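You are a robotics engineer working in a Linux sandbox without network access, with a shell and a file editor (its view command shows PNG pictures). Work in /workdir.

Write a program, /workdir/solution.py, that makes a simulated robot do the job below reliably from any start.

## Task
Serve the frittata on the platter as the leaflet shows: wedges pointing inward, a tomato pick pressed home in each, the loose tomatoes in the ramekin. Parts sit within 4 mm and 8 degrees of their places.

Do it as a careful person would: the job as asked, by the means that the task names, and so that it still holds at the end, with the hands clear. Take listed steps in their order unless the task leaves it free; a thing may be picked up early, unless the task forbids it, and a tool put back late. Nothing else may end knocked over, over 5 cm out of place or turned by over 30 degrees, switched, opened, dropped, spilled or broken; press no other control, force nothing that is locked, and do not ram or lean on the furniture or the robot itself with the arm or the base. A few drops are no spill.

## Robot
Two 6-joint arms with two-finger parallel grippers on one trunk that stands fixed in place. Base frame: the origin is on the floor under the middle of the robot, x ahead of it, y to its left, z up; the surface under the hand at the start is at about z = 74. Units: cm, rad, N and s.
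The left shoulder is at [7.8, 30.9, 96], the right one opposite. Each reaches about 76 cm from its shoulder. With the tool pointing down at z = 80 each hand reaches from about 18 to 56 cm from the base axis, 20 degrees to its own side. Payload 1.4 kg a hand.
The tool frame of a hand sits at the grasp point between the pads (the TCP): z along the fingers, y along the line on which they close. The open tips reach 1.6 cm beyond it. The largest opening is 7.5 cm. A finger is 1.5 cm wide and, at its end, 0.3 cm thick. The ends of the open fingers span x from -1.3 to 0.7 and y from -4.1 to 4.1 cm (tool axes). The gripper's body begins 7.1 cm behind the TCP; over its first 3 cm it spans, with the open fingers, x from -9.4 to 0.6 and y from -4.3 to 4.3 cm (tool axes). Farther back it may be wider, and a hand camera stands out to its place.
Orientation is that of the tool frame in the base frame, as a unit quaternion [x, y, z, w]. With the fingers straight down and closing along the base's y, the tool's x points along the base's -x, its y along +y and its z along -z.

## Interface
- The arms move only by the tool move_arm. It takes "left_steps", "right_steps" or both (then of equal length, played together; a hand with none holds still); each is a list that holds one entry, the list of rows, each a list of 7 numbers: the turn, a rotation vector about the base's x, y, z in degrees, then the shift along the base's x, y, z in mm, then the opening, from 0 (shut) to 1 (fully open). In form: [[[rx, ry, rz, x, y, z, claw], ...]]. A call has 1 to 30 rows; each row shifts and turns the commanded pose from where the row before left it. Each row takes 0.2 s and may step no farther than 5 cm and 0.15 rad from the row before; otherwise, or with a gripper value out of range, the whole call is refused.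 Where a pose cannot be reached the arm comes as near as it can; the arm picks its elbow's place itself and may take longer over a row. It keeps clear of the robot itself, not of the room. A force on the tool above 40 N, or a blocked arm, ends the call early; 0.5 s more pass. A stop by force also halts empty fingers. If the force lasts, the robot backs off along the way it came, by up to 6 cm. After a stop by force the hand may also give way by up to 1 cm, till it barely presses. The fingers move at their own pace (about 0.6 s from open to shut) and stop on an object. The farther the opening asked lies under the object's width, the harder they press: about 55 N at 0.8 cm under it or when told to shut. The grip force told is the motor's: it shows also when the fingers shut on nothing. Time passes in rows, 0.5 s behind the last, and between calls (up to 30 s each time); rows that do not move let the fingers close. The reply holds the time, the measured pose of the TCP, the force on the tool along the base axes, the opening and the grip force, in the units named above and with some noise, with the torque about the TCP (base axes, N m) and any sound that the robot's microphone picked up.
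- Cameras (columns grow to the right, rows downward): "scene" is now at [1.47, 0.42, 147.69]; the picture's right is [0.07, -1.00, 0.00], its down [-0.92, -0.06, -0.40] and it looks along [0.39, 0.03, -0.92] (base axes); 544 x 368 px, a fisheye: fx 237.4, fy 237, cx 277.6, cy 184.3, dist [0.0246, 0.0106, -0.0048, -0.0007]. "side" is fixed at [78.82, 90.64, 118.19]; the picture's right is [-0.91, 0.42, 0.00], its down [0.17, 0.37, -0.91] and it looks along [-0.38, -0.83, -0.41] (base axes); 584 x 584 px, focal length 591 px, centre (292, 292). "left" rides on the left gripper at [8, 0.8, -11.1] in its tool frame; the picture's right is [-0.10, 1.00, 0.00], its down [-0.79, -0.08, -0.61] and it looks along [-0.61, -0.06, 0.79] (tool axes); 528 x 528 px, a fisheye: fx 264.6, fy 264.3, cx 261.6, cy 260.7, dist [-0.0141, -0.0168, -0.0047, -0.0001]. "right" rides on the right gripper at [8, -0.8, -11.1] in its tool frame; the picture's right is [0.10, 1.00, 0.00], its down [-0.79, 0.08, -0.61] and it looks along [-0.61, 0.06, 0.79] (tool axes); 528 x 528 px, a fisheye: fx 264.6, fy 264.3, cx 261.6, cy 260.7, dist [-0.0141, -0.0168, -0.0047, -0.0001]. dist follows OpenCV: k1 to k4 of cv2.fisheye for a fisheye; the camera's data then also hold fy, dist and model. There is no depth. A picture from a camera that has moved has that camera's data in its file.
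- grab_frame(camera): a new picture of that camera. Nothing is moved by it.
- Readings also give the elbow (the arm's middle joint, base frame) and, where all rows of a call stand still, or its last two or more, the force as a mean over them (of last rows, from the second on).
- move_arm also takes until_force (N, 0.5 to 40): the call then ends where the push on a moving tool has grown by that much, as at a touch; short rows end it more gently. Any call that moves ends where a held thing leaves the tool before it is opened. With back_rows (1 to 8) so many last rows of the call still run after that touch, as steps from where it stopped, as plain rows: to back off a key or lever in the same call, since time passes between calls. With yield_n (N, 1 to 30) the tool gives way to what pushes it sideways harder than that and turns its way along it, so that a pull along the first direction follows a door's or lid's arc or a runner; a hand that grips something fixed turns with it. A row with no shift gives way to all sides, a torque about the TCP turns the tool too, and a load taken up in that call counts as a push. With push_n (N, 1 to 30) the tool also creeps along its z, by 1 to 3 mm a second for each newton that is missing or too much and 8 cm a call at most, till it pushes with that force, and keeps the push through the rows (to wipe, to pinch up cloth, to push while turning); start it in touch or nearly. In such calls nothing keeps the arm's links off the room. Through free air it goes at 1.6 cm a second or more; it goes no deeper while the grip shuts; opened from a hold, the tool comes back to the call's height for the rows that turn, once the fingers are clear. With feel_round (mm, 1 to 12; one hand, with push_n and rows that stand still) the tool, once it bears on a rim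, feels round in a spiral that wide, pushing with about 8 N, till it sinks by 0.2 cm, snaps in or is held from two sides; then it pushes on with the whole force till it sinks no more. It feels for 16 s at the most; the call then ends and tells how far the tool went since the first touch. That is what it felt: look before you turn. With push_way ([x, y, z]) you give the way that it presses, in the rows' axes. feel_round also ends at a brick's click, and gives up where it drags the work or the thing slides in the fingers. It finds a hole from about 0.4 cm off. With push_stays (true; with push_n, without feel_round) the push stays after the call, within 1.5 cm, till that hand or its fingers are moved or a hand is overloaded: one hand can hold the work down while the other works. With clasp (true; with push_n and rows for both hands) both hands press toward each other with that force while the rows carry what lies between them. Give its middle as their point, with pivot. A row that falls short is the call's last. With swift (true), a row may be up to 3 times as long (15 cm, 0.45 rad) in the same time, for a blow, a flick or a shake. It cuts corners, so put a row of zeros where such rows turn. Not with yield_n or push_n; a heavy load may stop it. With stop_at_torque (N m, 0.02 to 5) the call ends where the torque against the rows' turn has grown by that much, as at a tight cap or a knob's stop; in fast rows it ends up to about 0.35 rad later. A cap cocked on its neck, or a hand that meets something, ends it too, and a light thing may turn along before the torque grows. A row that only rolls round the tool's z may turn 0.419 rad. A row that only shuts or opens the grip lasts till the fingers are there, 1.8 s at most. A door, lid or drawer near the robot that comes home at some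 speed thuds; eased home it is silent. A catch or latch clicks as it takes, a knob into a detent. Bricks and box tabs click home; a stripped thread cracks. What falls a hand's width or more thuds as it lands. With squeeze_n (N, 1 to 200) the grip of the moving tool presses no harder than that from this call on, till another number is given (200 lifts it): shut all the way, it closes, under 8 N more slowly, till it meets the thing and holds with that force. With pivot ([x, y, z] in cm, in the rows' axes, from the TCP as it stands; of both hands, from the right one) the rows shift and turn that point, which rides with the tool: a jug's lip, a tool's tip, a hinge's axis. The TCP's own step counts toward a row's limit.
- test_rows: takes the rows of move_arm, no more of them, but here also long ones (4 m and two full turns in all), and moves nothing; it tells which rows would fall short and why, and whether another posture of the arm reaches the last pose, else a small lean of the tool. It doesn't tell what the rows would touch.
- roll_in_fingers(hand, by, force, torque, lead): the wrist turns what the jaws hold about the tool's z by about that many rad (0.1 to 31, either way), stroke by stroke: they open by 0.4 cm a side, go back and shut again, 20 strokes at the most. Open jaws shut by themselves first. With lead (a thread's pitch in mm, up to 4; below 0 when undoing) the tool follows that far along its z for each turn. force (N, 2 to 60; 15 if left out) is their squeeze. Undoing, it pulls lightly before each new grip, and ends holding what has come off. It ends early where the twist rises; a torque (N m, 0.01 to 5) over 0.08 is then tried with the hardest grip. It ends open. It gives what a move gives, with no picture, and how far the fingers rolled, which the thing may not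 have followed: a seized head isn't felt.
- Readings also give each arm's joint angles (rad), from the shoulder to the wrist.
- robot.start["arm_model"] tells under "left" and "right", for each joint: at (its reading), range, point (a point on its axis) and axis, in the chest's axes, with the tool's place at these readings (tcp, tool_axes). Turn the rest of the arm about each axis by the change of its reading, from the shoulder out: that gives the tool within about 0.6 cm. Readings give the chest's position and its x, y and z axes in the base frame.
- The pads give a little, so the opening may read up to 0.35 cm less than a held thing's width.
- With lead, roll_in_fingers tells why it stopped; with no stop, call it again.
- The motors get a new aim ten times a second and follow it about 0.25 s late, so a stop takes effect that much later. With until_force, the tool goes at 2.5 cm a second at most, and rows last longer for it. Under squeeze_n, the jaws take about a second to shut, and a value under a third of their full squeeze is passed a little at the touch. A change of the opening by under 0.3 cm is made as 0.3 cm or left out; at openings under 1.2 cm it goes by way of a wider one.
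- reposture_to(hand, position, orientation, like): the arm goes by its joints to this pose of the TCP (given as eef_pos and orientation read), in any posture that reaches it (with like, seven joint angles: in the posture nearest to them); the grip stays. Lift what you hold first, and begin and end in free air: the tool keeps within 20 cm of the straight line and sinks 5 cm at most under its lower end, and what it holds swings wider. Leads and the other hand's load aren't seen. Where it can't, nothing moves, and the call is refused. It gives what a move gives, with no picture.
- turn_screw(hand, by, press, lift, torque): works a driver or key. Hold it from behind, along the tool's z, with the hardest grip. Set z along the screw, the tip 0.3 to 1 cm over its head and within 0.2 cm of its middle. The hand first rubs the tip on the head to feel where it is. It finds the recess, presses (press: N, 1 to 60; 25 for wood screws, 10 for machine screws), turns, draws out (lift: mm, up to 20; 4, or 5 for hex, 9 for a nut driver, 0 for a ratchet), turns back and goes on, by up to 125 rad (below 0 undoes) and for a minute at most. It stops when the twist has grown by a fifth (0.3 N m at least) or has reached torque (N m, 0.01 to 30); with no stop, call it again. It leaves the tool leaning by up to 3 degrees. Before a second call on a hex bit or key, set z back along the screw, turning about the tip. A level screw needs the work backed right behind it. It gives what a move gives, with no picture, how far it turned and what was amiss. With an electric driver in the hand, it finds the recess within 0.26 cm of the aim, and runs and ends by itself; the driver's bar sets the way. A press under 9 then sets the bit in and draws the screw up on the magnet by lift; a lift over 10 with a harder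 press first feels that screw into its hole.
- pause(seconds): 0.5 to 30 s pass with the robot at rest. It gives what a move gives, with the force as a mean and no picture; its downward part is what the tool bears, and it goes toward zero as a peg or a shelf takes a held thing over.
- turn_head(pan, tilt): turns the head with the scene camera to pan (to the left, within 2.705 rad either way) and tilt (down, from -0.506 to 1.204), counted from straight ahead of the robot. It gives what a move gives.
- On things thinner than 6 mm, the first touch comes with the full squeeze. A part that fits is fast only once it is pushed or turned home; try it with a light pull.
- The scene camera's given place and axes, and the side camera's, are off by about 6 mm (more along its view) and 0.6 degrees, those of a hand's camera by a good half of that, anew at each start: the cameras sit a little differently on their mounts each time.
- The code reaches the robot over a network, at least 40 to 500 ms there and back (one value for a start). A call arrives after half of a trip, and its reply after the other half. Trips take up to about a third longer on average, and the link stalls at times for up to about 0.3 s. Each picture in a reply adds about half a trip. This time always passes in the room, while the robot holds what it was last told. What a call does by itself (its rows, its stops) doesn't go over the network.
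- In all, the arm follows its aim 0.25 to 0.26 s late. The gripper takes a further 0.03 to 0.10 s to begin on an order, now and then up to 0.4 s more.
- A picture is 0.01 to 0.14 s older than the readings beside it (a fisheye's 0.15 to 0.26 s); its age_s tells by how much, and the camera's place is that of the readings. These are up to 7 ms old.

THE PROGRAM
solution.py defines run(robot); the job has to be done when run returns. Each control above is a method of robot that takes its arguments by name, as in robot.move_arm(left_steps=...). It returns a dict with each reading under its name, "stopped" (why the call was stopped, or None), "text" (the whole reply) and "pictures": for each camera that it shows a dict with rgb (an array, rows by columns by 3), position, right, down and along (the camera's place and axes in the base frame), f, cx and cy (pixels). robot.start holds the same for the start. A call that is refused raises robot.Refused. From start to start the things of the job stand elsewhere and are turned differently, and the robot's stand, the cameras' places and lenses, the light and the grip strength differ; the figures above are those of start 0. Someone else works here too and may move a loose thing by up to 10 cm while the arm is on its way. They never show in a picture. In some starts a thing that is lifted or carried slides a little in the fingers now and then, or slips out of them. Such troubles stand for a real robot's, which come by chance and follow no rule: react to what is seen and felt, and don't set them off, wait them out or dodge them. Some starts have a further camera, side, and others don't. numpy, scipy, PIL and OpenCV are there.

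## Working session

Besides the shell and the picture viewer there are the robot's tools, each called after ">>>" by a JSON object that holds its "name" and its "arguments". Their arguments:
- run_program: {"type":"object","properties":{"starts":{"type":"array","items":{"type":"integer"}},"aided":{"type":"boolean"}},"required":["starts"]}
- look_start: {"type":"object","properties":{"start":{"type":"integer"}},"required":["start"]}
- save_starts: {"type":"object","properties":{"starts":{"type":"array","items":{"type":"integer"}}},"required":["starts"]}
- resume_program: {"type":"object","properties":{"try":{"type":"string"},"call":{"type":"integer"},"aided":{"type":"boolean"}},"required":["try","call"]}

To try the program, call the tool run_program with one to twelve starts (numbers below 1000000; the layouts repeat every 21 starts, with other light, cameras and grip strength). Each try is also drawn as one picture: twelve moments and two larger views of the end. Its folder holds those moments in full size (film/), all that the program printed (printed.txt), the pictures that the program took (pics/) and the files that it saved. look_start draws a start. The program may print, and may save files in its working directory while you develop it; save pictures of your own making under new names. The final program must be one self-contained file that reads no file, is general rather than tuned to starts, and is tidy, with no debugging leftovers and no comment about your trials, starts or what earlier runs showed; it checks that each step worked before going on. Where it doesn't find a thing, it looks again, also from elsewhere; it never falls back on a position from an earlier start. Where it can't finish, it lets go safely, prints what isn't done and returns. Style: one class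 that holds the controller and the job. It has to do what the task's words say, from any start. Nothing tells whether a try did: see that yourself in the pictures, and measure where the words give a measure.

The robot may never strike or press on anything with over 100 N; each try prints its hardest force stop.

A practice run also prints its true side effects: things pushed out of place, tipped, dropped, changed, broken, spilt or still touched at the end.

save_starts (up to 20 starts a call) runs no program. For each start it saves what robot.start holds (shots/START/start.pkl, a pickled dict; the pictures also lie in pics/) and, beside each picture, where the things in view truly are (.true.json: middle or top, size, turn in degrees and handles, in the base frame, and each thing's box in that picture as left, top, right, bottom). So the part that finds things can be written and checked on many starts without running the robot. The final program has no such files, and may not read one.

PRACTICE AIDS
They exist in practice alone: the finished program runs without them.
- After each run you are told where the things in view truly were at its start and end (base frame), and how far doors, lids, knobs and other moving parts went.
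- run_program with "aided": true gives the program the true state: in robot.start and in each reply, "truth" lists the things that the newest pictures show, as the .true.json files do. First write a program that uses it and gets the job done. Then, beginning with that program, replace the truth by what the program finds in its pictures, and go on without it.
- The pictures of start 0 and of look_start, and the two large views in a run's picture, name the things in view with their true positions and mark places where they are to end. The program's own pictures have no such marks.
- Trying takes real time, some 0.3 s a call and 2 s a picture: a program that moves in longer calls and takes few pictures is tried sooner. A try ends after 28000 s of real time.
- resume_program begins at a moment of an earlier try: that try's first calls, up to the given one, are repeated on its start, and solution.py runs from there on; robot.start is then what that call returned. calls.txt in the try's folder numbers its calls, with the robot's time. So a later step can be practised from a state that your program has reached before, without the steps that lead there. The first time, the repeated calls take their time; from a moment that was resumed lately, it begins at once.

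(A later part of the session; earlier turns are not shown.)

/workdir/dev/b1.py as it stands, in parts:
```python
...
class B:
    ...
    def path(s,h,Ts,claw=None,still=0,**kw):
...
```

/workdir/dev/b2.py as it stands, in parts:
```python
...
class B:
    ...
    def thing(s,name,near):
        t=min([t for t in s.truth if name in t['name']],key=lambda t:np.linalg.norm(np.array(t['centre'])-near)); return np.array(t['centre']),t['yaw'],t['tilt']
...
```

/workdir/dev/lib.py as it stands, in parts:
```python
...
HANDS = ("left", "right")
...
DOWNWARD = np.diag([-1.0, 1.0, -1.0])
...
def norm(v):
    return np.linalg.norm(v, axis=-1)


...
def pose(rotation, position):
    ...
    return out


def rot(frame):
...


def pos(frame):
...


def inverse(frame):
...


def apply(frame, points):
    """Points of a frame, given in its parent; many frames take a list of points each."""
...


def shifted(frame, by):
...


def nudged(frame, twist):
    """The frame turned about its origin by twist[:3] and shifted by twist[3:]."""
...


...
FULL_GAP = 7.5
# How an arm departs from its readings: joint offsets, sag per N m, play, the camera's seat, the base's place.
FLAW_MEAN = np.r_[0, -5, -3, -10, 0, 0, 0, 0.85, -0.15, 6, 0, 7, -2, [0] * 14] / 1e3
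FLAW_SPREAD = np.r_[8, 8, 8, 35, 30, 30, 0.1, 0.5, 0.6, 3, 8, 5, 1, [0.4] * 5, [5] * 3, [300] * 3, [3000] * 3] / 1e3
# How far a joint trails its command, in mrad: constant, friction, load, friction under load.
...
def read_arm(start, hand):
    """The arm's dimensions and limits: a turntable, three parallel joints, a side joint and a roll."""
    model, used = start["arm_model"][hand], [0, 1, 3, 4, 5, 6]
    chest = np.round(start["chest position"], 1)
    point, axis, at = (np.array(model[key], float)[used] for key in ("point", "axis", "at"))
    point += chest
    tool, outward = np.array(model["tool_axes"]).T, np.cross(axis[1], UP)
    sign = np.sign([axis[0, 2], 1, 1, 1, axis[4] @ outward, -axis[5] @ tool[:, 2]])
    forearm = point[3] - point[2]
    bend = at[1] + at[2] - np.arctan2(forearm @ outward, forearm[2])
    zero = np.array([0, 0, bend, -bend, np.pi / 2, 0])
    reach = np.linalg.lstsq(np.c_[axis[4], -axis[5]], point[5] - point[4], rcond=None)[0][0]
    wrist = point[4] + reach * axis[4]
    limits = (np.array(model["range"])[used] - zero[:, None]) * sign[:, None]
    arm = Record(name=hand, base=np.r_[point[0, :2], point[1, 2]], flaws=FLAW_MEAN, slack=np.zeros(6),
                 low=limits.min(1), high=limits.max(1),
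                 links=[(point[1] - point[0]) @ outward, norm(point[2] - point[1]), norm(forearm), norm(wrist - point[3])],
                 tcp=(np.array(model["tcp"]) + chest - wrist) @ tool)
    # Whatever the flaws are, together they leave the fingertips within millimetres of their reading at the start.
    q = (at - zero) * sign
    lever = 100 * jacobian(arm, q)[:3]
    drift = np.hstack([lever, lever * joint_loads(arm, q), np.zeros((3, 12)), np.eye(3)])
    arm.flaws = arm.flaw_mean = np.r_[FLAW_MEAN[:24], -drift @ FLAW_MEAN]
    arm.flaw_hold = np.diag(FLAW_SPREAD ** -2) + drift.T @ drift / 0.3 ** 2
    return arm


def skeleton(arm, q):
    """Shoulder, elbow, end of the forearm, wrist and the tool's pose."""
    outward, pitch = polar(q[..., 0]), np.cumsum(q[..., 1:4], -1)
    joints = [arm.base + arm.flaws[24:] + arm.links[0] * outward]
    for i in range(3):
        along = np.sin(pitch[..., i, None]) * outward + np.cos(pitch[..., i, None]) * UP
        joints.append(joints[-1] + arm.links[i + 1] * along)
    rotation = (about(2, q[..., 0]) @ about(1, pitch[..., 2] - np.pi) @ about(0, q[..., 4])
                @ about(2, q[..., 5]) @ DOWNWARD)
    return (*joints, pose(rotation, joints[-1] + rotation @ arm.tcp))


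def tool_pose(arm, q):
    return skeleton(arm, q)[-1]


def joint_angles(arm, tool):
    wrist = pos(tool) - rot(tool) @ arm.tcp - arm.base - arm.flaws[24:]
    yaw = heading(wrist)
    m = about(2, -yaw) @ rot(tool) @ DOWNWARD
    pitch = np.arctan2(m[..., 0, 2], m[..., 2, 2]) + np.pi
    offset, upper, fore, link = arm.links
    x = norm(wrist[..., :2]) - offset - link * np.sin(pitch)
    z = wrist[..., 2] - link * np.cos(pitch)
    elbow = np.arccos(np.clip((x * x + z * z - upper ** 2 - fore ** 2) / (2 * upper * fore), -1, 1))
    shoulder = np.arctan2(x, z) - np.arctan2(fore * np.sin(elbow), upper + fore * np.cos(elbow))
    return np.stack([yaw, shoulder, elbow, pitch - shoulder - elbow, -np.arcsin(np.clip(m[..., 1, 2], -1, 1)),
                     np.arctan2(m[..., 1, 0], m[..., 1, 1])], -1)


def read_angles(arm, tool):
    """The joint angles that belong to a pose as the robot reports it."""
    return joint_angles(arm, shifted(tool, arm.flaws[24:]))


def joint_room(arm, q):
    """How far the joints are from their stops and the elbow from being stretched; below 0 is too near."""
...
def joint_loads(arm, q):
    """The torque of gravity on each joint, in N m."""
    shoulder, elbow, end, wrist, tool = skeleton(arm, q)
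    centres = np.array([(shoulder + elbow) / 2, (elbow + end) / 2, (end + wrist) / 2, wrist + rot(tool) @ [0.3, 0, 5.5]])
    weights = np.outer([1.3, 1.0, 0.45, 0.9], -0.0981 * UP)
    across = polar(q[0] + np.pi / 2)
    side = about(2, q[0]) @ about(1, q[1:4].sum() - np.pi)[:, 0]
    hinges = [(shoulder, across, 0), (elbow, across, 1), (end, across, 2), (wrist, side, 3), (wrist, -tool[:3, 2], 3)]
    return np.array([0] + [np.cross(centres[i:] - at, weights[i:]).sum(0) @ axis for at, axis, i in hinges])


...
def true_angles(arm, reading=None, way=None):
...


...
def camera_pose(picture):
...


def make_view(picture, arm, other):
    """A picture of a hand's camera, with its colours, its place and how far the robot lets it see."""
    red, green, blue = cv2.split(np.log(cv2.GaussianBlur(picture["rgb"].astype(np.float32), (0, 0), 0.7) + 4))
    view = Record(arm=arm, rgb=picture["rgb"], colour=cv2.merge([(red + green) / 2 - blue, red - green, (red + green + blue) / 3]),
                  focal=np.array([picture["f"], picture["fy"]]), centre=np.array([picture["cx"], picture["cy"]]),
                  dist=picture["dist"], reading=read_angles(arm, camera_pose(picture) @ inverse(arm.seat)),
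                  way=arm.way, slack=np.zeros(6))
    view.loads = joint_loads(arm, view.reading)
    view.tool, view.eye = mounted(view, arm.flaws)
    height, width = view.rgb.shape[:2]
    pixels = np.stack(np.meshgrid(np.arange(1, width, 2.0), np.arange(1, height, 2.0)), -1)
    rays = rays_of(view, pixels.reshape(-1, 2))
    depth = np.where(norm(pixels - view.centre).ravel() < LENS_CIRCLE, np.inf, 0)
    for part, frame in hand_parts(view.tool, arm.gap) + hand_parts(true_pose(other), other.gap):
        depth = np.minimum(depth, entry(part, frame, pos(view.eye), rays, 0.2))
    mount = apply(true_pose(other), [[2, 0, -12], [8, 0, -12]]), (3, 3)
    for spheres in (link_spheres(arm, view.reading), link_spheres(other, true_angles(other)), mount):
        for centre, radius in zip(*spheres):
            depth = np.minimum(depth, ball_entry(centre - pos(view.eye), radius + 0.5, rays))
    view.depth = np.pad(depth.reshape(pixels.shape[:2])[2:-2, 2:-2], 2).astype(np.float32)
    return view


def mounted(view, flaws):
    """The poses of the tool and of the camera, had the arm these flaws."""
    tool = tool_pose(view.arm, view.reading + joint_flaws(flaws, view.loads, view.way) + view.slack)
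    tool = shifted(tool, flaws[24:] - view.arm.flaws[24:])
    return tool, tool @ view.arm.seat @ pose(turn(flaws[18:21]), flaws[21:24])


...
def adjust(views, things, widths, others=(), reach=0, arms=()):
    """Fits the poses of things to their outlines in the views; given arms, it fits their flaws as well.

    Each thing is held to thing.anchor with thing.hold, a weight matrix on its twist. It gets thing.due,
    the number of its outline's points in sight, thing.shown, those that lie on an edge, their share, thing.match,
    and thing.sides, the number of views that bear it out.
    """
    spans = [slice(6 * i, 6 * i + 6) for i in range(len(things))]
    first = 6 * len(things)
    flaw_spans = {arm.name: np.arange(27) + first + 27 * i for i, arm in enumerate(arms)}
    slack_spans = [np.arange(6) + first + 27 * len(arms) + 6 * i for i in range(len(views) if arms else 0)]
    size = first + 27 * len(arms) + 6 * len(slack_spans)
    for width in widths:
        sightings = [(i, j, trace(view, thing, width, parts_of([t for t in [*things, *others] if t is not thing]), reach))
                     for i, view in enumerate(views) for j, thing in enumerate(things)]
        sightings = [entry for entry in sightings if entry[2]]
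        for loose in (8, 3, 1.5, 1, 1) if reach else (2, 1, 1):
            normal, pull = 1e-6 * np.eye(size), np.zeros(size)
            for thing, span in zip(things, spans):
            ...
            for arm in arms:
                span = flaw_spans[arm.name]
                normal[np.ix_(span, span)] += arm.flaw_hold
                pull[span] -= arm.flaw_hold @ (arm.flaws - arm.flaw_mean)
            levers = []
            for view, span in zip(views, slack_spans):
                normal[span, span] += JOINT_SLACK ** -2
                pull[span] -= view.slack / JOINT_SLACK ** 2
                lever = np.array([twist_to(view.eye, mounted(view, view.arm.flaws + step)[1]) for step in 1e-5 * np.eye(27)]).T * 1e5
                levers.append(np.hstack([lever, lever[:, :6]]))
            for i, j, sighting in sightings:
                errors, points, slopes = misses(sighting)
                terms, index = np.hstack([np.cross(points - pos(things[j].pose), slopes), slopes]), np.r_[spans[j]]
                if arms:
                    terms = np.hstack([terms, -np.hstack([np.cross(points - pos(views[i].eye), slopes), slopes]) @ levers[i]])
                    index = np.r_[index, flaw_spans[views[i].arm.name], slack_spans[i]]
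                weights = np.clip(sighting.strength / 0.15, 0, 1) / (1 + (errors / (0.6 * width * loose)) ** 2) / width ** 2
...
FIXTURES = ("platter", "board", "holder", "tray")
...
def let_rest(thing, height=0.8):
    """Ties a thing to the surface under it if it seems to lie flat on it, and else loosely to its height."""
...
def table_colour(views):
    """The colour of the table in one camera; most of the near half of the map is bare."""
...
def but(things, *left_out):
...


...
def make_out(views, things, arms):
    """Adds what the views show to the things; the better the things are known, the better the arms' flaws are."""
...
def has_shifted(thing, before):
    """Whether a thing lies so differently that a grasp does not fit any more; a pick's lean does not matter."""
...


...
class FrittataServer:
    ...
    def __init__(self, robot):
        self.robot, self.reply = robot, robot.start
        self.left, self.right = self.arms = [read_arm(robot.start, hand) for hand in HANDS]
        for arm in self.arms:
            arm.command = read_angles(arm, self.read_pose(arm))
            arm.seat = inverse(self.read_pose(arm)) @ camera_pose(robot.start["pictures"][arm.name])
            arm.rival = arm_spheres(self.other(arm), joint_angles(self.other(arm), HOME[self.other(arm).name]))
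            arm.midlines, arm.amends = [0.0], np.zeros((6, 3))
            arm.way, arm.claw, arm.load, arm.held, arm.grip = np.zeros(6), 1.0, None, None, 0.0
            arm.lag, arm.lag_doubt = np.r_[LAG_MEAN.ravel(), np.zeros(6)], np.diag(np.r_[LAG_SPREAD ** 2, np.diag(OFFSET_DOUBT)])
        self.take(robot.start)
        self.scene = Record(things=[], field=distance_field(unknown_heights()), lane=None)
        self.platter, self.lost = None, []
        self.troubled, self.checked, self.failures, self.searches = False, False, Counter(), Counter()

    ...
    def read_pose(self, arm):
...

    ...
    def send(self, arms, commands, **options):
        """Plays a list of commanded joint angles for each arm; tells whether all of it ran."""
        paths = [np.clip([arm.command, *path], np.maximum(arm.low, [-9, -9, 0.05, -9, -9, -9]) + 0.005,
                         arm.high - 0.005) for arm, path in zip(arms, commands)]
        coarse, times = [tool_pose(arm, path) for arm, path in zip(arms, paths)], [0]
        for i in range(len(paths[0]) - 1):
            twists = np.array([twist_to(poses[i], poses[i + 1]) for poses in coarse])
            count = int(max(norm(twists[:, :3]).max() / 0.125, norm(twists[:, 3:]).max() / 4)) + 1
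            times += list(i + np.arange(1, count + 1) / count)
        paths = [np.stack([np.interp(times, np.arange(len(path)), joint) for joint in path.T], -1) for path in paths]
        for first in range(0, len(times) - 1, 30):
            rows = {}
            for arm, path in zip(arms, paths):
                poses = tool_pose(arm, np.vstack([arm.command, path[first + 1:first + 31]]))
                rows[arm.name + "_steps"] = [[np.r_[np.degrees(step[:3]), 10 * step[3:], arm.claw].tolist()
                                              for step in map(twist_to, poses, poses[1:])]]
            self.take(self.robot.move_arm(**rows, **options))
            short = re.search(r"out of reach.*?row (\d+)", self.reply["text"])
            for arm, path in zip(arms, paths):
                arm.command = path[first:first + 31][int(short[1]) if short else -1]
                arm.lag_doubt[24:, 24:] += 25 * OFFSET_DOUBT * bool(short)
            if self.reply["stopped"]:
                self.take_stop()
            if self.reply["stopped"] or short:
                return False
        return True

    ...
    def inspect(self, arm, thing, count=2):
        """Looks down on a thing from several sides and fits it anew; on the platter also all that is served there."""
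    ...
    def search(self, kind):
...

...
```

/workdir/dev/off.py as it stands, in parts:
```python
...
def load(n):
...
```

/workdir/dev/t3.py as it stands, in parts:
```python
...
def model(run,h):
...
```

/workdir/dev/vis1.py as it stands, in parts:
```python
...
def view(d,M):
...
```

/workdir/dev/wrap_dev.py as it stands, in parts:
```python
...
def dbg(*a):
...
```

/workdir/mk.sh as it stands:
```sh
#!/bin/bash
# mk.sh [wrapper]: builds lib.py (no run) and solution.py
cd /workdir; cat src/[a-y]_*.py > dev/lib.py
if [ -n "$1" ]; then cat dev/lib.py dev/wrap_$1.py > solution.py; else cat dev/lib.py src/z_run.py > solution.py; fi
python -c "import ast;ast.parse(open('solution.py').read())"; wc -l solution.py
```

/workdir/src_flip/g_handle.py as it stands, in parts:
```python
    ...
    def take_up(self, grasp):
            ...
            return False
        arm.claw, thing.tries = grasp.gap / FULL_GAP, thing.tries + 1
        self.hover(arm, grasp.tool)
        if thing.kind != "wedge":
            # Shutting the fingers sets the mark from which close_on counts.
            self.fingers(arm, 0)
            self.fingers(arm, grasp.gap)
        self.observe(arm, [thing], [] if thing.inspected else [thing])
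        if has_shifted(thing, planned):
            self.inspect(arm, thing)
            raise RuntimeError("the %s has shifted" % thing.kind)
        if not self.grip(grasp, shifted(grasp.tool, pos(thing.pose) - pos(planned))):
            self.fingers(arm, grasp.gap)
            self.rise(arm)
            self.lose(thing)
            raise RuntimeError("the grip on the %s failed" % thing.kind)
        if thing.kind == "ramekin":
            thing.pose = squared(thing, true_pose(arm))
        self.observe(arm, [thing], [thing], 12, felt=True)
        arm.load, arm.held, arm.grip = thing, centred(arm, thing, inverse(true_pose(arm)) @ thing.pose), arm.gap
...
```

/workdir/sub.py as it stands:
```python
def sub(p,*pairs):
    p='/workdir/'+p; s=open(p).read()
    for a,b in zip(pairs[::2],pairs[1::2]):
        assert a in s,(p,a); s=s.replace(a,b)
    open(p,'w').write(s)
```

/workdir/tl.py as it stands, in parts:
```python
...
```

```bash
cd /workdir; cp dev/lib.py dev/lib14.py; cat > /tmp/e.py <<'E'
from sub import sub
sub('src/a_geometry.py',
"the camera's seat, the base's place.","the camera's seat, the base's pose.",
"FLAW_MEAN = np.r_[0, -5, -3, -10, 0, 0, 0, 0.85, -0.15, 6, 0, 7, -2, [0] * 14] / 1e3",
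"FLAW_MEAN = np.r_[0, 3, 0, -10, 0, 0, 0, 0.95, -0.05, 7, 12, 7, -2, [0] * 11, 0, -17, [0] * 4] / 1e3",
"[300] * 3, [3000] * 3] / 1e3","[300] * 3, 10, 10, 0.1, [3000] * 3] / 1e3\nAS_READ = np.zeros(6)",
"""    drift = np.hstack([lever, lever * joint_loads(arm, q), np.zeros((3, 12)), np.eye(3)])
    arm.flaws = arm.flaw_mean = np.r_[FLAW_MEAN[:24], -drift @ FLAW_MEAN]
""","""    swing = np.cross(np.eye(3), np.array(model["tcp"]) + chest - arm.base).T
    drift = np.hstack([lever, lever * joint_loads(arm, q), np.zeros((3, 12)), swing, np.eye(3)])
    arm.flaws = arm.flaw_mean = np.r_[FLAW_MEAN[:-3], -drift @ FLAW_MEAN]
""",
"def skeleton(arm, q):",'''def footing(arm, offset):
    """The pose of the arm's base, off its rated one by this twist or else as calibrated."""
    return nudged(pose(np.eye(3), arm.base), arm.flaws[24:] if offset is None else offset)


def skeleton(arm, q, offset=None):''',
"joints = [arm.base + arm.flaws[24:] + arm.links[0] * outward]","base, joints = footing(arm, offset), [arm.links[0] * outward]",
"return (*joints, pose(rotation, joints[-1] + rotation @ arm.tcp))","return (*apply(base, joints), base @ pose(rotation, joints[-1] + rotation @ arm.tcp))",
"""def tool_pose(arm, q):
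    return skeleton(arm, q)[-1]""","""def tool_pose(arm, q, offset=None):
    return skeleton(arm, q, offset)[-1]""",
"""def joint_angles(arm, tool):
    wrist = pos(tool) - rot(tool) @ arm.tcp - arm.base - arm.flaws[24:]
""","""def joint_angles(arm, tool, offset=None):
    tool = inverse(footing(arm, offset)) @ tool
    wrist = pos(tool) - rot(tool) @ arm.tcp
""",
'''def read_angles(arm, tool):
    """The joint angles that belong to a pose as the robot reports it."""
    return joint_angles(arm, shifted(tool, arm.flaws[24:]))


''','',
"shoulder, elbow, end, wrist, tool = skeleton(arm, q)","shoulder, elbow, end, wrist, tool = skeleton(arm, q, AS_READ)")
sub('src/b_views.py',
"read_angles(arm, camera_pose(picture) @ inverse(arm.seat))","joint_angles(arm, camera_pose(picture) @ inverse(arm.seat), AS_READ)",
"""view.way) + view.slack)
    tool = shifted(tool, flaws[24:] - view.arm.flaws[24:])
""","""view.way) + view.slack, flaws[24:])
""",
"    first = 6 * len(things)\n","    first, count = 6 * len(things), len(FLAW_MEAN)\n",
"np.arange(27) + first + 27 * i","np.arange(count) + first + count * i",
"first + 27 * len(arms)","first + count * len(arms)",
"np.eye(27)","np.eye(count)")
sub('src/e_motion.py',"read_angles(arm, self.read_pose(arm))","joint_angles(arm, self.read_pose(arm), AS_READ)",
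"poses = tool_pose(arm, np.vstack([arm.command, path[first + 1:first + 31]]))","poses = tool_pose(arm, np.vstack([arm.command, path[first + 1:first + 31]]), AS_READ)")
E
PYTHONPATH=. python /tmp/e.py; grep -n read_angles src/*.py dev/wrap_dev.py; ./mk.sh dev
cat > dev/k28.py <<'E'
from off import *
import lib,sys
tag=sys.argv[1]; wide=tag[0]=='w'
for n in map(int,sys.argv[2:]):
    D,arms,views,T=load(n)
    for a in arms:
        a.table=table_colour([v for v in views if v.arm is a])
    things=[]; make_out(views,things,arms)
    if wide:
        sp=FLAW_SPREAD.copy(); sp[:3]=.02; sp[7:9]=.001; sp[24:26]=.02; sp[9:11]=.01
        for a in arms: a.flaw_hold=np.diag(sp**-2)
        rough=[t for t in things if t.kind in FIXTURES[1:]]
        for w in (2,1.2,1),(1,): adjust(views,[let_rest(t) for t in but(things,*rough)],w,rough,arms=arms)
    rms=lambda a:np.sqrt(np.mean([v.slack**2 for v in views if v.arm is a],0))*1e3
    E=[]
    for t in things:
        m=[u for u in T if u['name'].split()[-1]==t.kind]
        if m and t.kind in('wedge','tomato','platter','ramekin'):
            e=min((pos(t.pose)-u['centre'] for u in m),key=norm)
            if norm(e[:2])<2: E.append([*pos(t.pose)[:2],*e[:2]])
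    E=np.array(E)
    print(n,len(things),sum(t.shown for t in things),'err mean',E[:,2:].mean(0),'sd',E[:,2:].std(0))
    for a in arms: print('  ',a.name[0],a.flaws[:12]*1e3,a.flaws[24:26]*1e3,a.flaws[27:],rms(a),flush=True)
    pickle.dump((arms,E,[(v.arm.name,v.reading,v.loads,v.way,v.slack) for v in views],D['start']['arm_model']),open('/tmp/cal_%s_%d.pkl'%(tag,n),'wb'))
E
cd dev; export OMP_NUM_THREADS=1; (python k28.py w 0 1 2 3 4 5 6 7 8 9 > /tmp/a.txt 2>&1 &) ; time python k28.py w 10 11 12 13 14 15 16 17 18 19 > /tmp/b.txt 2>&1; sleep 5; cat /tmp/a.txt /tmp/b.txt | sed 's/  */ /g; s/\. / /g; s/\.\]/]/g'
```

```text
2508 solution.py
Still running in the background as job /tmp/bash_jobs.1000/27cb91153182 (pid 24339).
```

```bash
cat /tmp/a.txt /tmp/b.txt | sed 's/  */ /g; s/\. / /g; s/\.\]/]/g'
```

```text
0 21 16069 err mean [ 0.19 -0.37] sd [0.04 0.06]
 l [ -2.42 13.49 -1.23 -31.65 -1.13 28.03 0 1.19 -0.05 9.65 19.52 7.05] [ -3.43 -30.13] [-0.62 -0.02 -0.26] [0.96 0.85 0.78 1.05 0.94 1.11]
 r [ -4.15 12.83 2.15 -42.26 5.58 -0.29 0 0.37 0.08 5.88 9.34 6.93] [ -2.77 -17.38] [-0.84 -0.25 0.03] [1.22 0.71 0.84 1.39 1.19 1.12]
1 21 15255 err mean [-0.1 0.21] sd [0.22 0.08]
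 l [ -5.77 7.2 -2.14 23.09 35.04 -17.7 0 0.78 0.17 7.13 20.38 7.04] [ -1.41 -17.33] [ 0.31 -0.32 -0.29] [0.79 1.03 1.12 1.15 0.92 1.16]
 r [ 5.68 11.24 3.55 -3.44 2.68 -16.23 0 0.47 0.15 7.13 17.63 7.06] [ 1.51 -20.54] [ 0.12 -0.34 -0.18] [1.04 1.13 0.94 1.44 1.36 1.23]
2 21 16018 err mean [0.08 0.17] sd [0.05 0.04]
 l [ 9.02 11.58 1.01 -21.88 -27.76 -6.67 0 0.84 0.05 7.29 20.4 7.05] [ -0.08 -25.35] [-0.45 0.26 -0.2 ] [0.79 1.24 0.8 1.17 0.88 1.52]
 r [ -3.42 3.01 -7.46 -57.34 11.42 -11.73 0 0.4 0.12 3.35 14.13 7.06] [ 0.95 -11.25] [-1.51 -0.1 -0.28] [0.94 1.02 0.89 1.85 1.2 1.4 ]
3 21 15567 err mean [-0.11 -0.07] sd [0.08 0.07]
 l [ -7.52 14.53 2.95 -22.98 32.68 34.49 0 0.73 0.21 8.11 21.69 7.07] [ -2.94 -23.84] [-0.53 -0.19 -0.02] [0.7 1.31 1.23 1.33 1.92 1.84]
 r [ 3.1 -0.88 4.39 29.48 1.73 11.09 0 0.58 -0.04 9.45 14.12 7.18] [ 0.12 -11.57] [ 0.82 -0.26 -0.46] [1.13 0.87 1.21 1.77 1.62 1.83]
4 21 14588 err mean [0.37 0.57] sd [0.12 0.16]
 l [ -1.32 5.71 8.05 -49.61 14.18 29.41 0 0.64 0.02 8.73 20.54 7.05] [ -1.57 -16.4 ] [-0.79 0.68 0.1 ] [0.69 1.03 0.9 1.31 1.54 1.43]
 r [ -1.62 4.55 -15.67 -96.53 4.1 -31.54 0 0.37 0.15 8.11 14.88 7.15] [-4.87 -8.03] [-2.42 0.19 -0.07] [1.23 1.38 1.16 2.16 1.63 2.61]
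5 21 15288 err mean [0 0.18] sd [0.06 0.12]
 l [ 1.49 10.16 1.92 15.82 -15.93 18.45 0 0.78 0.07 9.25 18.44 6.95] [ -2.89 -22.52] [ 0.41 0.55 -0.3 ] [0.67 1.21 0.72 1.23 1.15 1.83]
 r [ 1.93 5.36 4.36 19.59 -7.81 -46.2 0 0.52 -0.05 8.8 15.9 7.16] [ -0.24 -16.5 ] [ 0.37 -0.08 -0.28] [1.19 1.25 0.88 1.25 1.34 1.86]
6 21 16018 err mean [0.11 0.12] sd [0.25 0.11]
 l [ -9.97 15.74 0.93 -6.25 65.22 -31.21 0 0.59 0.24 8.27 24.35 7.07] [ -5.84 -23.94] [-0.22 -0.71 -0.05] [0.81 1 1.14 1.45 1.28 1.59]
 r [ 0.49 12.65 7.61 10.45 17.81 33.09 0 0.32 0.05 9.02 17.59 7.18] [ -0.91 -17.62] [ 0.76 -0.28 -0.09] [1.1 0.79 0.88 1.18 2.12 2 ]
7 21 15523 err mean [0.12 0.13] sd [0.04 0.05]
 l [ -2.51 19.86 6.78 -25.73 3.45 -9.85 0 0.86 0.15 7.05 23.11 7.19] [ -2.82 -32.88] [-0.3 0.15 -0.09] [0.81 0.96 0.7 1.04 1.37 1.77]
 r [ 3.41 2.72 10.72 -13.84 -12.74 3.53 0 0.68 0.26 6.02 19.64 7.14] [ 0.48 -16.53] [-0.03 0.21 -0.11] [1.84 0.95 1.08 1.61 2.05 1.89]
8 21 14595 err mean [0.15 0.22] sd [0.21 0.08]
 l [-14.86 11.33 4.21 -34.23 23.48 1.27 0 0.57 0 8.15 20.78 7.21] [ -1.37 -20.51] [-0.39 0.44 0.02] [0.69 1.06 1.35 1.4 1.49 1.44]
 r [ 6.13 13.89 3.51 15.47 -42.88 -35.56 0 0.27 0.01 8.6 18.98 7.11] [ 1.46 -17.01] [ 0.35 0.55 -0.1 ] [1.24 0.95 0.75 1.43 1.7 1.49]
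9 21 15180 err mean [-0.19 0.15] sd [0.08 0.05]
 l [-7.98 18.18 9.33 5.77 10.28 54.76 0 0.57 0.16 8.57 22.24 6.98] [ -1.27 -30.92] [ 0.33 0.5 -0.13] [1.01 1.18 0.93 1.12 1.03 1.37]
 r [ 7.53 10.97 9.12 -13.1 -39.8 3.67 0 0.25 0.21 9.55 19.63 7.04] [ 1.55 -18.16] [-0.21 0.39 0.01] [1.27 1.1 0.84 1.28 1.56 1.7 ]
10 21 16894 err mean [ 0.23 -0.27] sd [0.08 0.07]
 l [ -7.19 16.01 -8.51 -79.3 5.62 -2.06 0 0.7 -0.04 8.15 20.39 7.2 ] [ -1.95 -20.88] [-1.94 -0.1 0.13] [0.92 0.89 1 1.78 1.32 1.92]
 r [ 4.06 -2.75 8.09 1.94 -16.67 66.93 0 0.4 0.04 11.83 21.24 7.15] [-1.7 -7.88] [ 0.32 -0.01 -0.18] [1.66 1.16 1.03 1.51 2.01 2.01]
11 21 16697 err mean [0.05 0.05] sd [0.05 0.05]
 l [ 4.8 4.23 -1.02 1.94 -18.5 2.76 0 0.77 0.04 8.96 22.97 6.98] [ 1.59 -15.04] [ 0.02 0.22 -0.14] [0.92 1.5 0.93 1.48 1.33 1.87]
 r [ -5.01 6.64 4.76 19.85 11.2 -33.13 0 0.27 0.14 7.15 12.89 7.1 ] [ -3.74 -11.26] [ 0.57 -0.14 -0.19] [1.05 0.72 1.09 1.2 1.44 1.52]
12 21 16283 err mean [ 0.11 -0.2 ] sd [0.3 0.15]
 l [ -5.74 6.67 -1.18 -4.62 -24.33 19.39 0 0.83 0.21 7.42 20.82 7.07] [ -0.14 -19.15] [ 0.44 0.61 -0.25] [0.71 1.13 1.38 1.34 1.04 1.55]
 r [ -3.66 -2.73 11.72 0.9 -20.96 -26.79 0 0.69 -0.02 8.39 16.98 7.12] [ -0.19 -14 ] [ 0.2 0.29 -0.24] [1 0.69 0.76 1.42 1.67 1.64]
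13 21 15182 err mean [0.03 0.02] sd [0.14 0.08]
 l [ 5.26 11.68 -0.97 -18.36 -5.68 44.87 0 0.75 0.14 7.04 19.9 6.94] [ -0.84 -21.68] [-0.49 0.16 -0.19] [0.88 1 0.92 1.62 1.16 1.23]
 r [ -8.74 3.84 2.7 -18.58 34.73 -39.67 0 0.44 0.01 5.74 13.5 7.02] [ -2.22 -12.64] [-0.18 -0.31 -0.16] [1.3 0.85 1.07 1.34 1.51 1.25]
14 20 15354 err mean [-0.02 0.17] sd [0.19 0.09]
 l [ 1.66 5.93 -0.67 37.81 14.37 -16.43 0 0.75 0.25 9.08 22.71 7.16] [ -0.94 -22.23] [ 0.68 -0.12 -0.56] [0.74 0.82 1.03 1.2 1.34 2.26]
 r [-0.51 7.4 11.13 7.78 23.19 18.54 0 0.42 0.06 9.25 14.63 7.19] [ -2.06 -15.46] [ 0.55 -0.13 -0.17] [1.19 1.04 0.95 1.53 1.63 1.75]
15 21 17137 err mean [-0.03 0.12] sd [0.12 0.07]
 l [ 3 9.2 3.25 30.36 0.19 -81.57 0 0.85 -0.05 8.36 20.03 7.11] [ 2.03 -22.52] [ 0.63 -0.29 -0.32] [0.93 1.09 0.75 1.08 1 1.24]
 r [ -4.3 1.88 11.19 -19.25 26.82 32.57 0 0.33 0.29 5.35 13.47 7.01] [ -1.2 -10.95] [-0.05 0 -0.13] [0.85 1.2 0.82 0.94 1.98 1 ]
16 21 15678 err mean [0.03 0.24] sd [0.06 0.05]
 l [ -2.7 4.13 -9.74 -0.41 22.82 -69.61 0 0.95 -0.21 10.25 23.53 7.08] [ -3.59 -13.28] [-0.34 -0.33 -0.26] [0.69 1.03 0.89 1.82 1.69 1.69]
 r [ -1.38 7.41 13.52 -17.71 1.91 31.33 0 0.4 0.12 8.88 23.18 7.13] [ -1.34 -17.84] [-0.13 0.28 0.16] [1.25 0.83 1 1.77 1.36 2.35]
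17 21 16266 err mean [ 0.11 -0.2 ] sd [0.07 0.06]
 l [ 1.24 14.01 0.93 3.73 -6.31 12.83 0 0.88 -0 8.63 23.08 7.08] [ -2.25 -26.48] [ 0.2 -0.04 -0.24] [0.56 1.22 1.12 1.73 1.58 1.7 ]
 r [ -0.87 12.66 -1.28 -35.97 14.27 15.81 0 0.29 -0.04 7.91 15.83 7.23] [ -3.44 -16.31] [-0.83 -0.31 -0.05] [1.57 0.83 0.85 1.88 1.73 2.2 ]
18 21 16406 err mean [0.15 0.33] sd [0.22 0.17]
 l [ -2 9.48 -4.95 -35.93 -19.12 8.65 0 0.79 0.02 5.62 23.01 7.15] [ -1.07 -16.34] [-0.66 0.87 -0.02] [0.78 0.99 1.12 1.79 1.13 1.95]
 r [ 1.72 3.16 7.02 54.99 -41.86 -8.31 0 0.22 0.03 10.27 12.1 7.22] [-0.65 -9.96] [ 1.3 0.76 -0.32] [1.51 1.44 0.92 1.56 1.65 1.6 ]
```

```bash
cd /workdir/dev; sleep 20; cat > k29.py <<'E'
from off import *
import sys
tag=sys.argv[1]
F={h:[] for h in HANDS}; Dr={h:[] for h in HANDS}; S={h:[] for h in HANDS}; Es=[]
for f in sorted(glob.glob('/tmp/cal_%s_*.pkl'%tag)):
    arms,E,V,model=pickle.load(open(f,'rb')); n=int(f.split('_')[-1][:-4]); Es.append(np.r_[E[:,2:].mean(0),E[:,2:].std(0)])
    st=pickle.load(open(glob.glob('/workdir/shots/%d/start.pkl'%n)[0],'rb'))
    for a in arms:
        F[a.name].append(a.flaws)
        T=pose(Rotation.from_quat(st[a.name+'_orientation']).as_matrix(),st[a.name+'_eef_pos']); q=joint_angles(a,T,AS_READ)
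        row=[pos(tool_pose(a,true_angles(a,q,np.zeros(6))))-pos(T)]
        for p in ([45,20*np.sign(T[1,3]),80],[35,30*np.sign(T[1,3]),85],[55,20*np.sign(T[1,3]),76]):
            T2=pose(DOWNWARD,p); row.append(pos(tool_pose(a,true_angles(a,joint_angles(a,T2,AS_READ),np.zeros(6))))-pos(T2))
        Dr[a.name].append(row); S[a.name]+=[v[-1] for v in V if v[0]==a.name]
for h in HANDS:
    A=np.array(F[h])*1e3; print(h,len(A)); print(' mean',A.mean(0)); print(' sd  ',A.std(0)); print(' drift mean',np.mean(Dr[h],0).ravel(),'\n sd',np.std(Dr[h],0).ravel()); print(' slack',np.sqrt(np.mean(np.square(S[h]),0))*1e3)
print('err',np.mean(Es,0),np.std(Es,0))
E
python k29.py w | sed 's/  */ /g'
```

```text
left 20
 mean [ -1.68 10.81 0.16 -11.59 4.43 5.46 0. 0.79 0.07 8.08 21.4 7.08 -2.48 -0.15 -0.01 -0.25 -0.24 -0.26 1.28 -0.62 -0.77 22.17 37.28 -33.79
 -1.67 -22.03 -0. -214.78 151.98 -169.55]
 sd [ 6.22 4.51 4.87 27.53 23. 38.35 0. 0.15 0.12 1.15 1.57 0.08 0.19 0.05 0.03 0.06 0.07 0.06 3.53 2.62 2.36 210.35 250.93 364.25 1.75 5.16 0. 600.79
 414.77 162.32]
 drift mean [-0.04 0.02 -0.12 -0.76 1.11 -0.25 -0.69 1.54 -0.37 -2.1 1.61 -0.3 ] 
 sd [0.14 0.18 0.12 2.55 2.97 0.58 2.35 4.22 1.08 4.03 4. 0.37]
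 slack [0.82 1.1 1.01 1.39 1.29 1.63]
right 20
 mean [ -0.42 6.12 4.85 -5.54 0.18 -2.02 0. 0.4 0.08 8.02 15.82 7.11 -2.43 -0.17 0.06 -0.14 -0.29 -0.36 -1.58 -1.04 -0.62 -28.99 151.82 -69.29
 -1.31 -14.24 -0. 18.08 26.07 -153.81]
 sd [ 4.55 5.06 6.72 34.46 22.77 28.8 0. 0.13 0.1 1.94 3.46 0.08 0.16 0.07 0.06 0.08 0.06 0.11 3.64 3.38 2.79 161.68 112.15 435.92 2.18 3.53 0. 868.86
 302.61 134.43]
 drift mean [ 0.02 -0.03 -0.12 0.06 -0.05 -0.1 0.04 0.01 -0.07 -0.72 -0.21 -0.18] 
 sd [0.12 0.17 0.06 0.11 0.28 0.06 0.17 0.19 0.07 0.09 0.24 0.07]
 slack [1.25 1.03 0.96 1.54 1.62 1.75]
err [0.07 0.1 0.12 0.08] [0.12 0.23 0.08 0.04]
```

```bash
cd /workdir; cat > /tmp/e.py <<'E'
from sub import sub
sub('src/a_geometry.py',
"FLAW_MEAN = np.r_[0, 3, 0, -10, 0, 0, 0, 0.95, -0.05, 7, 12, 7, -2, [0] * 11, 0, -17, [0] * 4] / 1e3",
"FLAW_MEAN = np.r_[0, 8, 2, -10, 0, 0, 0, 0.6, 0.1, 8, 18, 7, -2.4, [0] * 11, -1.5, -18, [0] * 4] / 1e3",
"FLAW_SPREAD = np.r_[8, 8, 8, 35, 30, 30, 0.1, 0.5, 0.6, 3, 8, 5, 1, [0.4] * 5, [5] * 3, [300] * 3, 10, 10, 0.1,",
"FLAW_SPREAD = np.r_[8, 7, 8, 35, 30, 35, 0.1, 0.35, 0.3, 2.5, 5, 5, 1, [0.4] * 5, [5] * 3, [300] * 3, 3, 6, 0.1,")
E
PYTHONPATH=. python /tmp/e.py; ./mk.sh dev; cat > dev/k30.py <<'E'
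import re,glob,numpy as np,collections
M=collections.defaultdict(list)
for f in sorted(glob.glob('/workdir/runs/06[5-9]_start*/dbg.txt')+glob.glob('/workdir/runs/07*_start*/dbg.txt')):
    want=None
    for l in open(f):
        if 'TAKE' in l: want=l.rstrip().endswith('I') and 'I' or 'L'
        elif 'INSPECT' in l: want=None
        elif want and ' obs ' in l:
            m=re.search(r'\| (\w+) \[[^\]]*\] \S+ d\[[^\]]*\] m(\S+)/(\d+)',l)
            if m: M[m[1],want].append((float(m[2]),int(m[3]),f.split('/')[-2]+':'+l.split()[0][1:]))
            want=None
for k,v in M.items():
    v.sort(); print(k,len(v),np.percentile([x[0] for x in v],[5,25,50]),'due',np.percentile([x[1] for x in v],[0,5,50]),*v[:7])
E
python dev/k30.py
```

```text
2508 solution.py
('wedge', 'L') 105 [0.752 0.92  0.95 ] due [ 59. 100. 100.] (0.0, 100, '073_start33:330') (0.13, 100, '073_start47:345') (0.56, 100, '073_start31:520') (0.62, 100, '069_start22:430') (0.65, 100, '069_start31:443') (0.74, 159, '069_start22:917') (0.8, 100, '073_start32:421')
('pick', 'L') 105 [0.842 0.92  0.94 ] due [26. 56. 59.] (0.48, 56, '073_start20:1126') (0.59, 56, '069_start20:1220') (0.76, 70, '073_start100:815') (0.77, 70, '069_start100:1263') (0.81, 67, '073_start22:886') (0.84, 58, '069_start32:485') (0.85, 66, '073_start35:868')
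('ramekin', 'L') 7 [0.51 0.65 0.69] due [78.  79.2 84. ] (0.45, 78, '073_start35:112') (0.65, 84, '069_start100:129') (0.65, 84, '073_start100:134') (0.69, 84, '069_start33:132') (0.69, 84, '073_start33:135') (0.7, 84, '073_start32:126') (0.74, 82, '069_start32:143')
('tomato', 'I') 22 [1. 1. 1.] due [36. 36. 36.] (1.0, 36, '069_start100:160') (1.0, 36, '069_start100:205') (1.0, 36, '069_start100:228') (1.0, 36, '069_start20:187') (1.0, 36, '069_start20:211') (1.0, 36, '069_start31:225') (1.0, 36, '069_start32:229')
('tomato', 'L') 39 [0.997 1.    1.   ] due [36. 36. 36.] (0.97, 36, '069_start32:206') (0.97, 36, '073_start32:197') (1.0, 36, '069_start100:181') (1.0, 36, '069_start20:145') (1.0, 36, '069_start20:164') (1.0, 36, '069_start22:129') (1.0, 36, '069_start22:148')
('wedge', 'I') 148 [0.55  0.795 0.85 ] due [ 78.  88. 100.] (0.0, 151, '069_start22:945') (0.06, 133, '069_start22:811') (0.37, 126, '069_start22:824') (0.4, 120, '069_start31:524') (0.47, 118, '069_start33:636') (0.48, 97, '069_start100:1076') (0.52, 100, '069_start22:467')
('ramekin', 'I') 7 [0.733 0.75  0.76 ] due [84. 84. 84.] (0.73, 84, '069_start31:172') (0.74, 84, '069_start22:96') (0.76, 84, '069_start20:117') (0.76, 84, '073_start31:174') (0.77, 84, '073_start20:119') (0.77, 84, '073_start22:102') (0.81, 84, '073_start47:148')
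('pick', 'I') 5 [0.49 0.85 0.92] due [47.  48.6 57. ] (0.4, 55, '073_start20:1137') (0.85, 59, '073_start47:779') (0.92, 61, '073_start35:843') (0.95, 57, '073_start20:1278') (0.96, 47, '073_start32:730')
```

```bash
cd /workdir; cat > /tmp/e.py <<'E'
from sub import sub
sub('src/g_handle.py',
"""        if has_shifted(thing, planned):
            self.inspect(arm, thing)
            raise RuntimeError("the %s has shifted" % thing.kind)
""","""        if has_shifted(thing, planned) or (thing.kind in ("tomato", "pick") and thing.match < 0.65):
            self.inspect(arm, thing)
            raise RuntimeError("the %s does not lie as its grasp was planned" % thing.kind)
""")
E
PYTHONPATH=. python /tmp/e.py; echo '{"steps":70,"fails":8}' > dev/cfg.json; ./mk.sh dev; cp -r src src_bak15
```

```text
2508 solution.py
```

>>> {"name": "run_program", "arguments": {"starts": [20,47], "aided": true}}

```text
start 20: the program ran to its end; ended at 2434 s after 1031 calls; force stops 0; side effects: none; picture: runs/074_start20/film.png
truly, at the start (base frame, cm): serving platter middle [61.5, 6.0, 74.8], turned -90.0 degrees; salad ramekin middle [76.8, -17.1, 75.7], turned -2.0 degrees; salad tomato middle [53.0, -38.5, 75.2], turned -142.0 degrees; salad tomato middle [37.9, -37.3, 75.2], turned -78.0 degrees; salad tomato middle [64.9, -34.4, 75.2], turned 156.0 degrees; salad tomato middle [50.4, -31.5, 75.8], turned -17.0 degrees; frittata wedge middle [54.8, 45.3, 76.5], turned -10.0 degrees; frittata wedge middle [44.9, 38.5, 76.0], turned 21.0 degrees; frittata wedge middle [44.0, 29.7, 76.1], turned -6.0 degrees; frittata wedge middle [66.7, 49.9, 75.7], turned -36.0 degrees; frittata wedge middle [66.6, 37.5, 76.5], turned 19.0 degrees; frittata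 wedge middle [56.3, 29.0, 76.5], turned -32.0 degrees; tomato pick middle [39.6, 0.1, 75.2], turned 63.0 degrees; tomato pick middle [41.3, 13.7, 75.2], turned -47.0 degrees; tomato pick middle [40.8, -28.4, 75.2], turned 80.0 degrees; tomato pick middle [59.0, -36.6, 75.2], turned -71.0 degrees
truly, at the end (base frame, cm): serving platter middle [43.1, 4.6, 74.8], turned -91.0 degrees; salad ramekin middle [43.1, 4.7, 76.5], turned 64.0 degrees; salad tomato middle [40.8, 4.7, 76.4], turned -50.0 degrees; salad tomato middle [43.1, 6.7, 76.4], turned 27.0 degrees; salad tomato middle [42.9, 2.6, 76.4], turned -111.0 degrees; salad tomato middle [45.1, 4.7, 76.4], turned -5.0 degrees; frittata wedge middle [35.1, 0.1, 76.1], turned -150.0 degrees; frittata wedge middle [51.0, 9.2, 76.1], turned 30.0 degrees; frittata wedge middle [50.9, 0.0, 76.1], turned -31.0 degrees; frittata wedge middle [35.3, 9.2, 76.1], turned 150.0 degrees; frittata wedge middle [43.1, 13.7, 76.1], turned 90.0 degrees; frittata wedge middle [43.0, -4.4, 76.1], turned -91.0 degrees; tomato pick middle [52.1, -0.7, 79.1], turned -102.0 degrees; tomato pick middle [43.1, 15.1, 79.1], turned -83.0 degrees; tomato pick middle [52.2, 9.9, 79.1], turned -102.0 degrees; tomato pick middle [34.1, 9.9, 79.1], turned -75.0 degrees
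trying again: a pose was out of reach
trying again: the grip on the wedge failed
trying again: the grip on the pick failed
the frittata is served
calls 1031 [1, 4, 6] 6 real 2958

start 47: the program ran to its end; ended at 1992 s after 847 calls; force stops 0; side effects: none; picture: runs/074_start47/film.png
truly, at the start (base frame, cm): serving platter middle [56.5, 1.0, 74.8], turned -90.0 degrees; salad ramekin middle [77.3, -28.3, 75.7], turned -153.0 degrees; salad tomato middle [38.4, -24.9, 75.2], turned -147.0 degrees; salad tomato middle [56.9, -44.7, 75.2], turned 55.0 degrees; salad tomato middle [51.2, -44.2, 75.2], turned 123.0 degrees; salad tomato middle [58.3, -35.8, 75.2], turned -34.0 degrees; frittata wedge middle [47.2, 38.0, 76.5], turned 0.0 degrees; frittata wedge middle [36.1, 23.5, 75.3], turned 51.0 degrees; frittata wedge middle [47.2, 22.0, 76.5], turned 0.0 degrees; frittata wedge middle [60.4, 38.0, 76.5], turned 180.0 degrees; frittata wedge middle [64.0, 27.4, 76.5], turned -51.0 degrees; frittata wedge middle [61.8, 45.2, 75.3], turned -179.0 degrees; tomato pick middle [34.9, -16.7, 75.2], turned -117.0 degrees; tomato pick middle [27.6, -28.5, 75.2], turned 80.0 degrees; tomato pick middle [53.0, -14.1, 76.5], turned -85.0 degrees; tomato pick middle [35.7, 2.0, 75.2], turned 141.0 degrees
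truly, at the end (base frame, cm): serving platter middle [42.1, 1.1, 74.8], turned -91.0 degrees; salad ramekin middle [42.2, 1.1, 76.5], turned -87.0 degrees; salad tomato middle [42.4, 3.0, 76.4], turned -71.0 degrees; salad tomato middle [40.3, 1.1, 76.4], turned 139.0 degrees; salad tomato middle [44.0, 1.0, 76.4], turned -147.0 degrees; salad tomato middle [42.3, -0.8, 76.4], turned 26.0 degrees; frittata wedge middle [42.0, -7.9, 76.1], turned -91.0 degrees; frittata wedge middle [50.0, 5.5, 76.1], turned 29.0 degrees; frittata wedge middle [49.8, -3.5, 76.1], turned -35.0 degrees; frittata wedge middle [42.3, 10.0, 76.1], turned 90.0 degrees; frittata wedge middle [34.1, -3.3, 76.1], turned -150.0 degrees; frittata wedge middle [34.4, 5.9, 76.1], turned 148.0 degrees; tomato pick middle [51.0, -4.3, 79.1], turned -100.0 degrees; tomato pick middle [51.2, 6.1, 79.1], turned -99.0 degrees; tomato pick middle [32.9, -4.0, 79.1], turned -133.0 degrees; tomato pick middle [33.2, 6.6, 79.1], turned -69.0 degrees
trying again: the hand is not on the rim
trying again: the wedge is not where it was
trying again: stopped in row 7 (left hand): the held thing left the tool; the commanded pose is now the measured one
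the frittata is served
calls 847 [1, 4, 6] 6 real 2435
```

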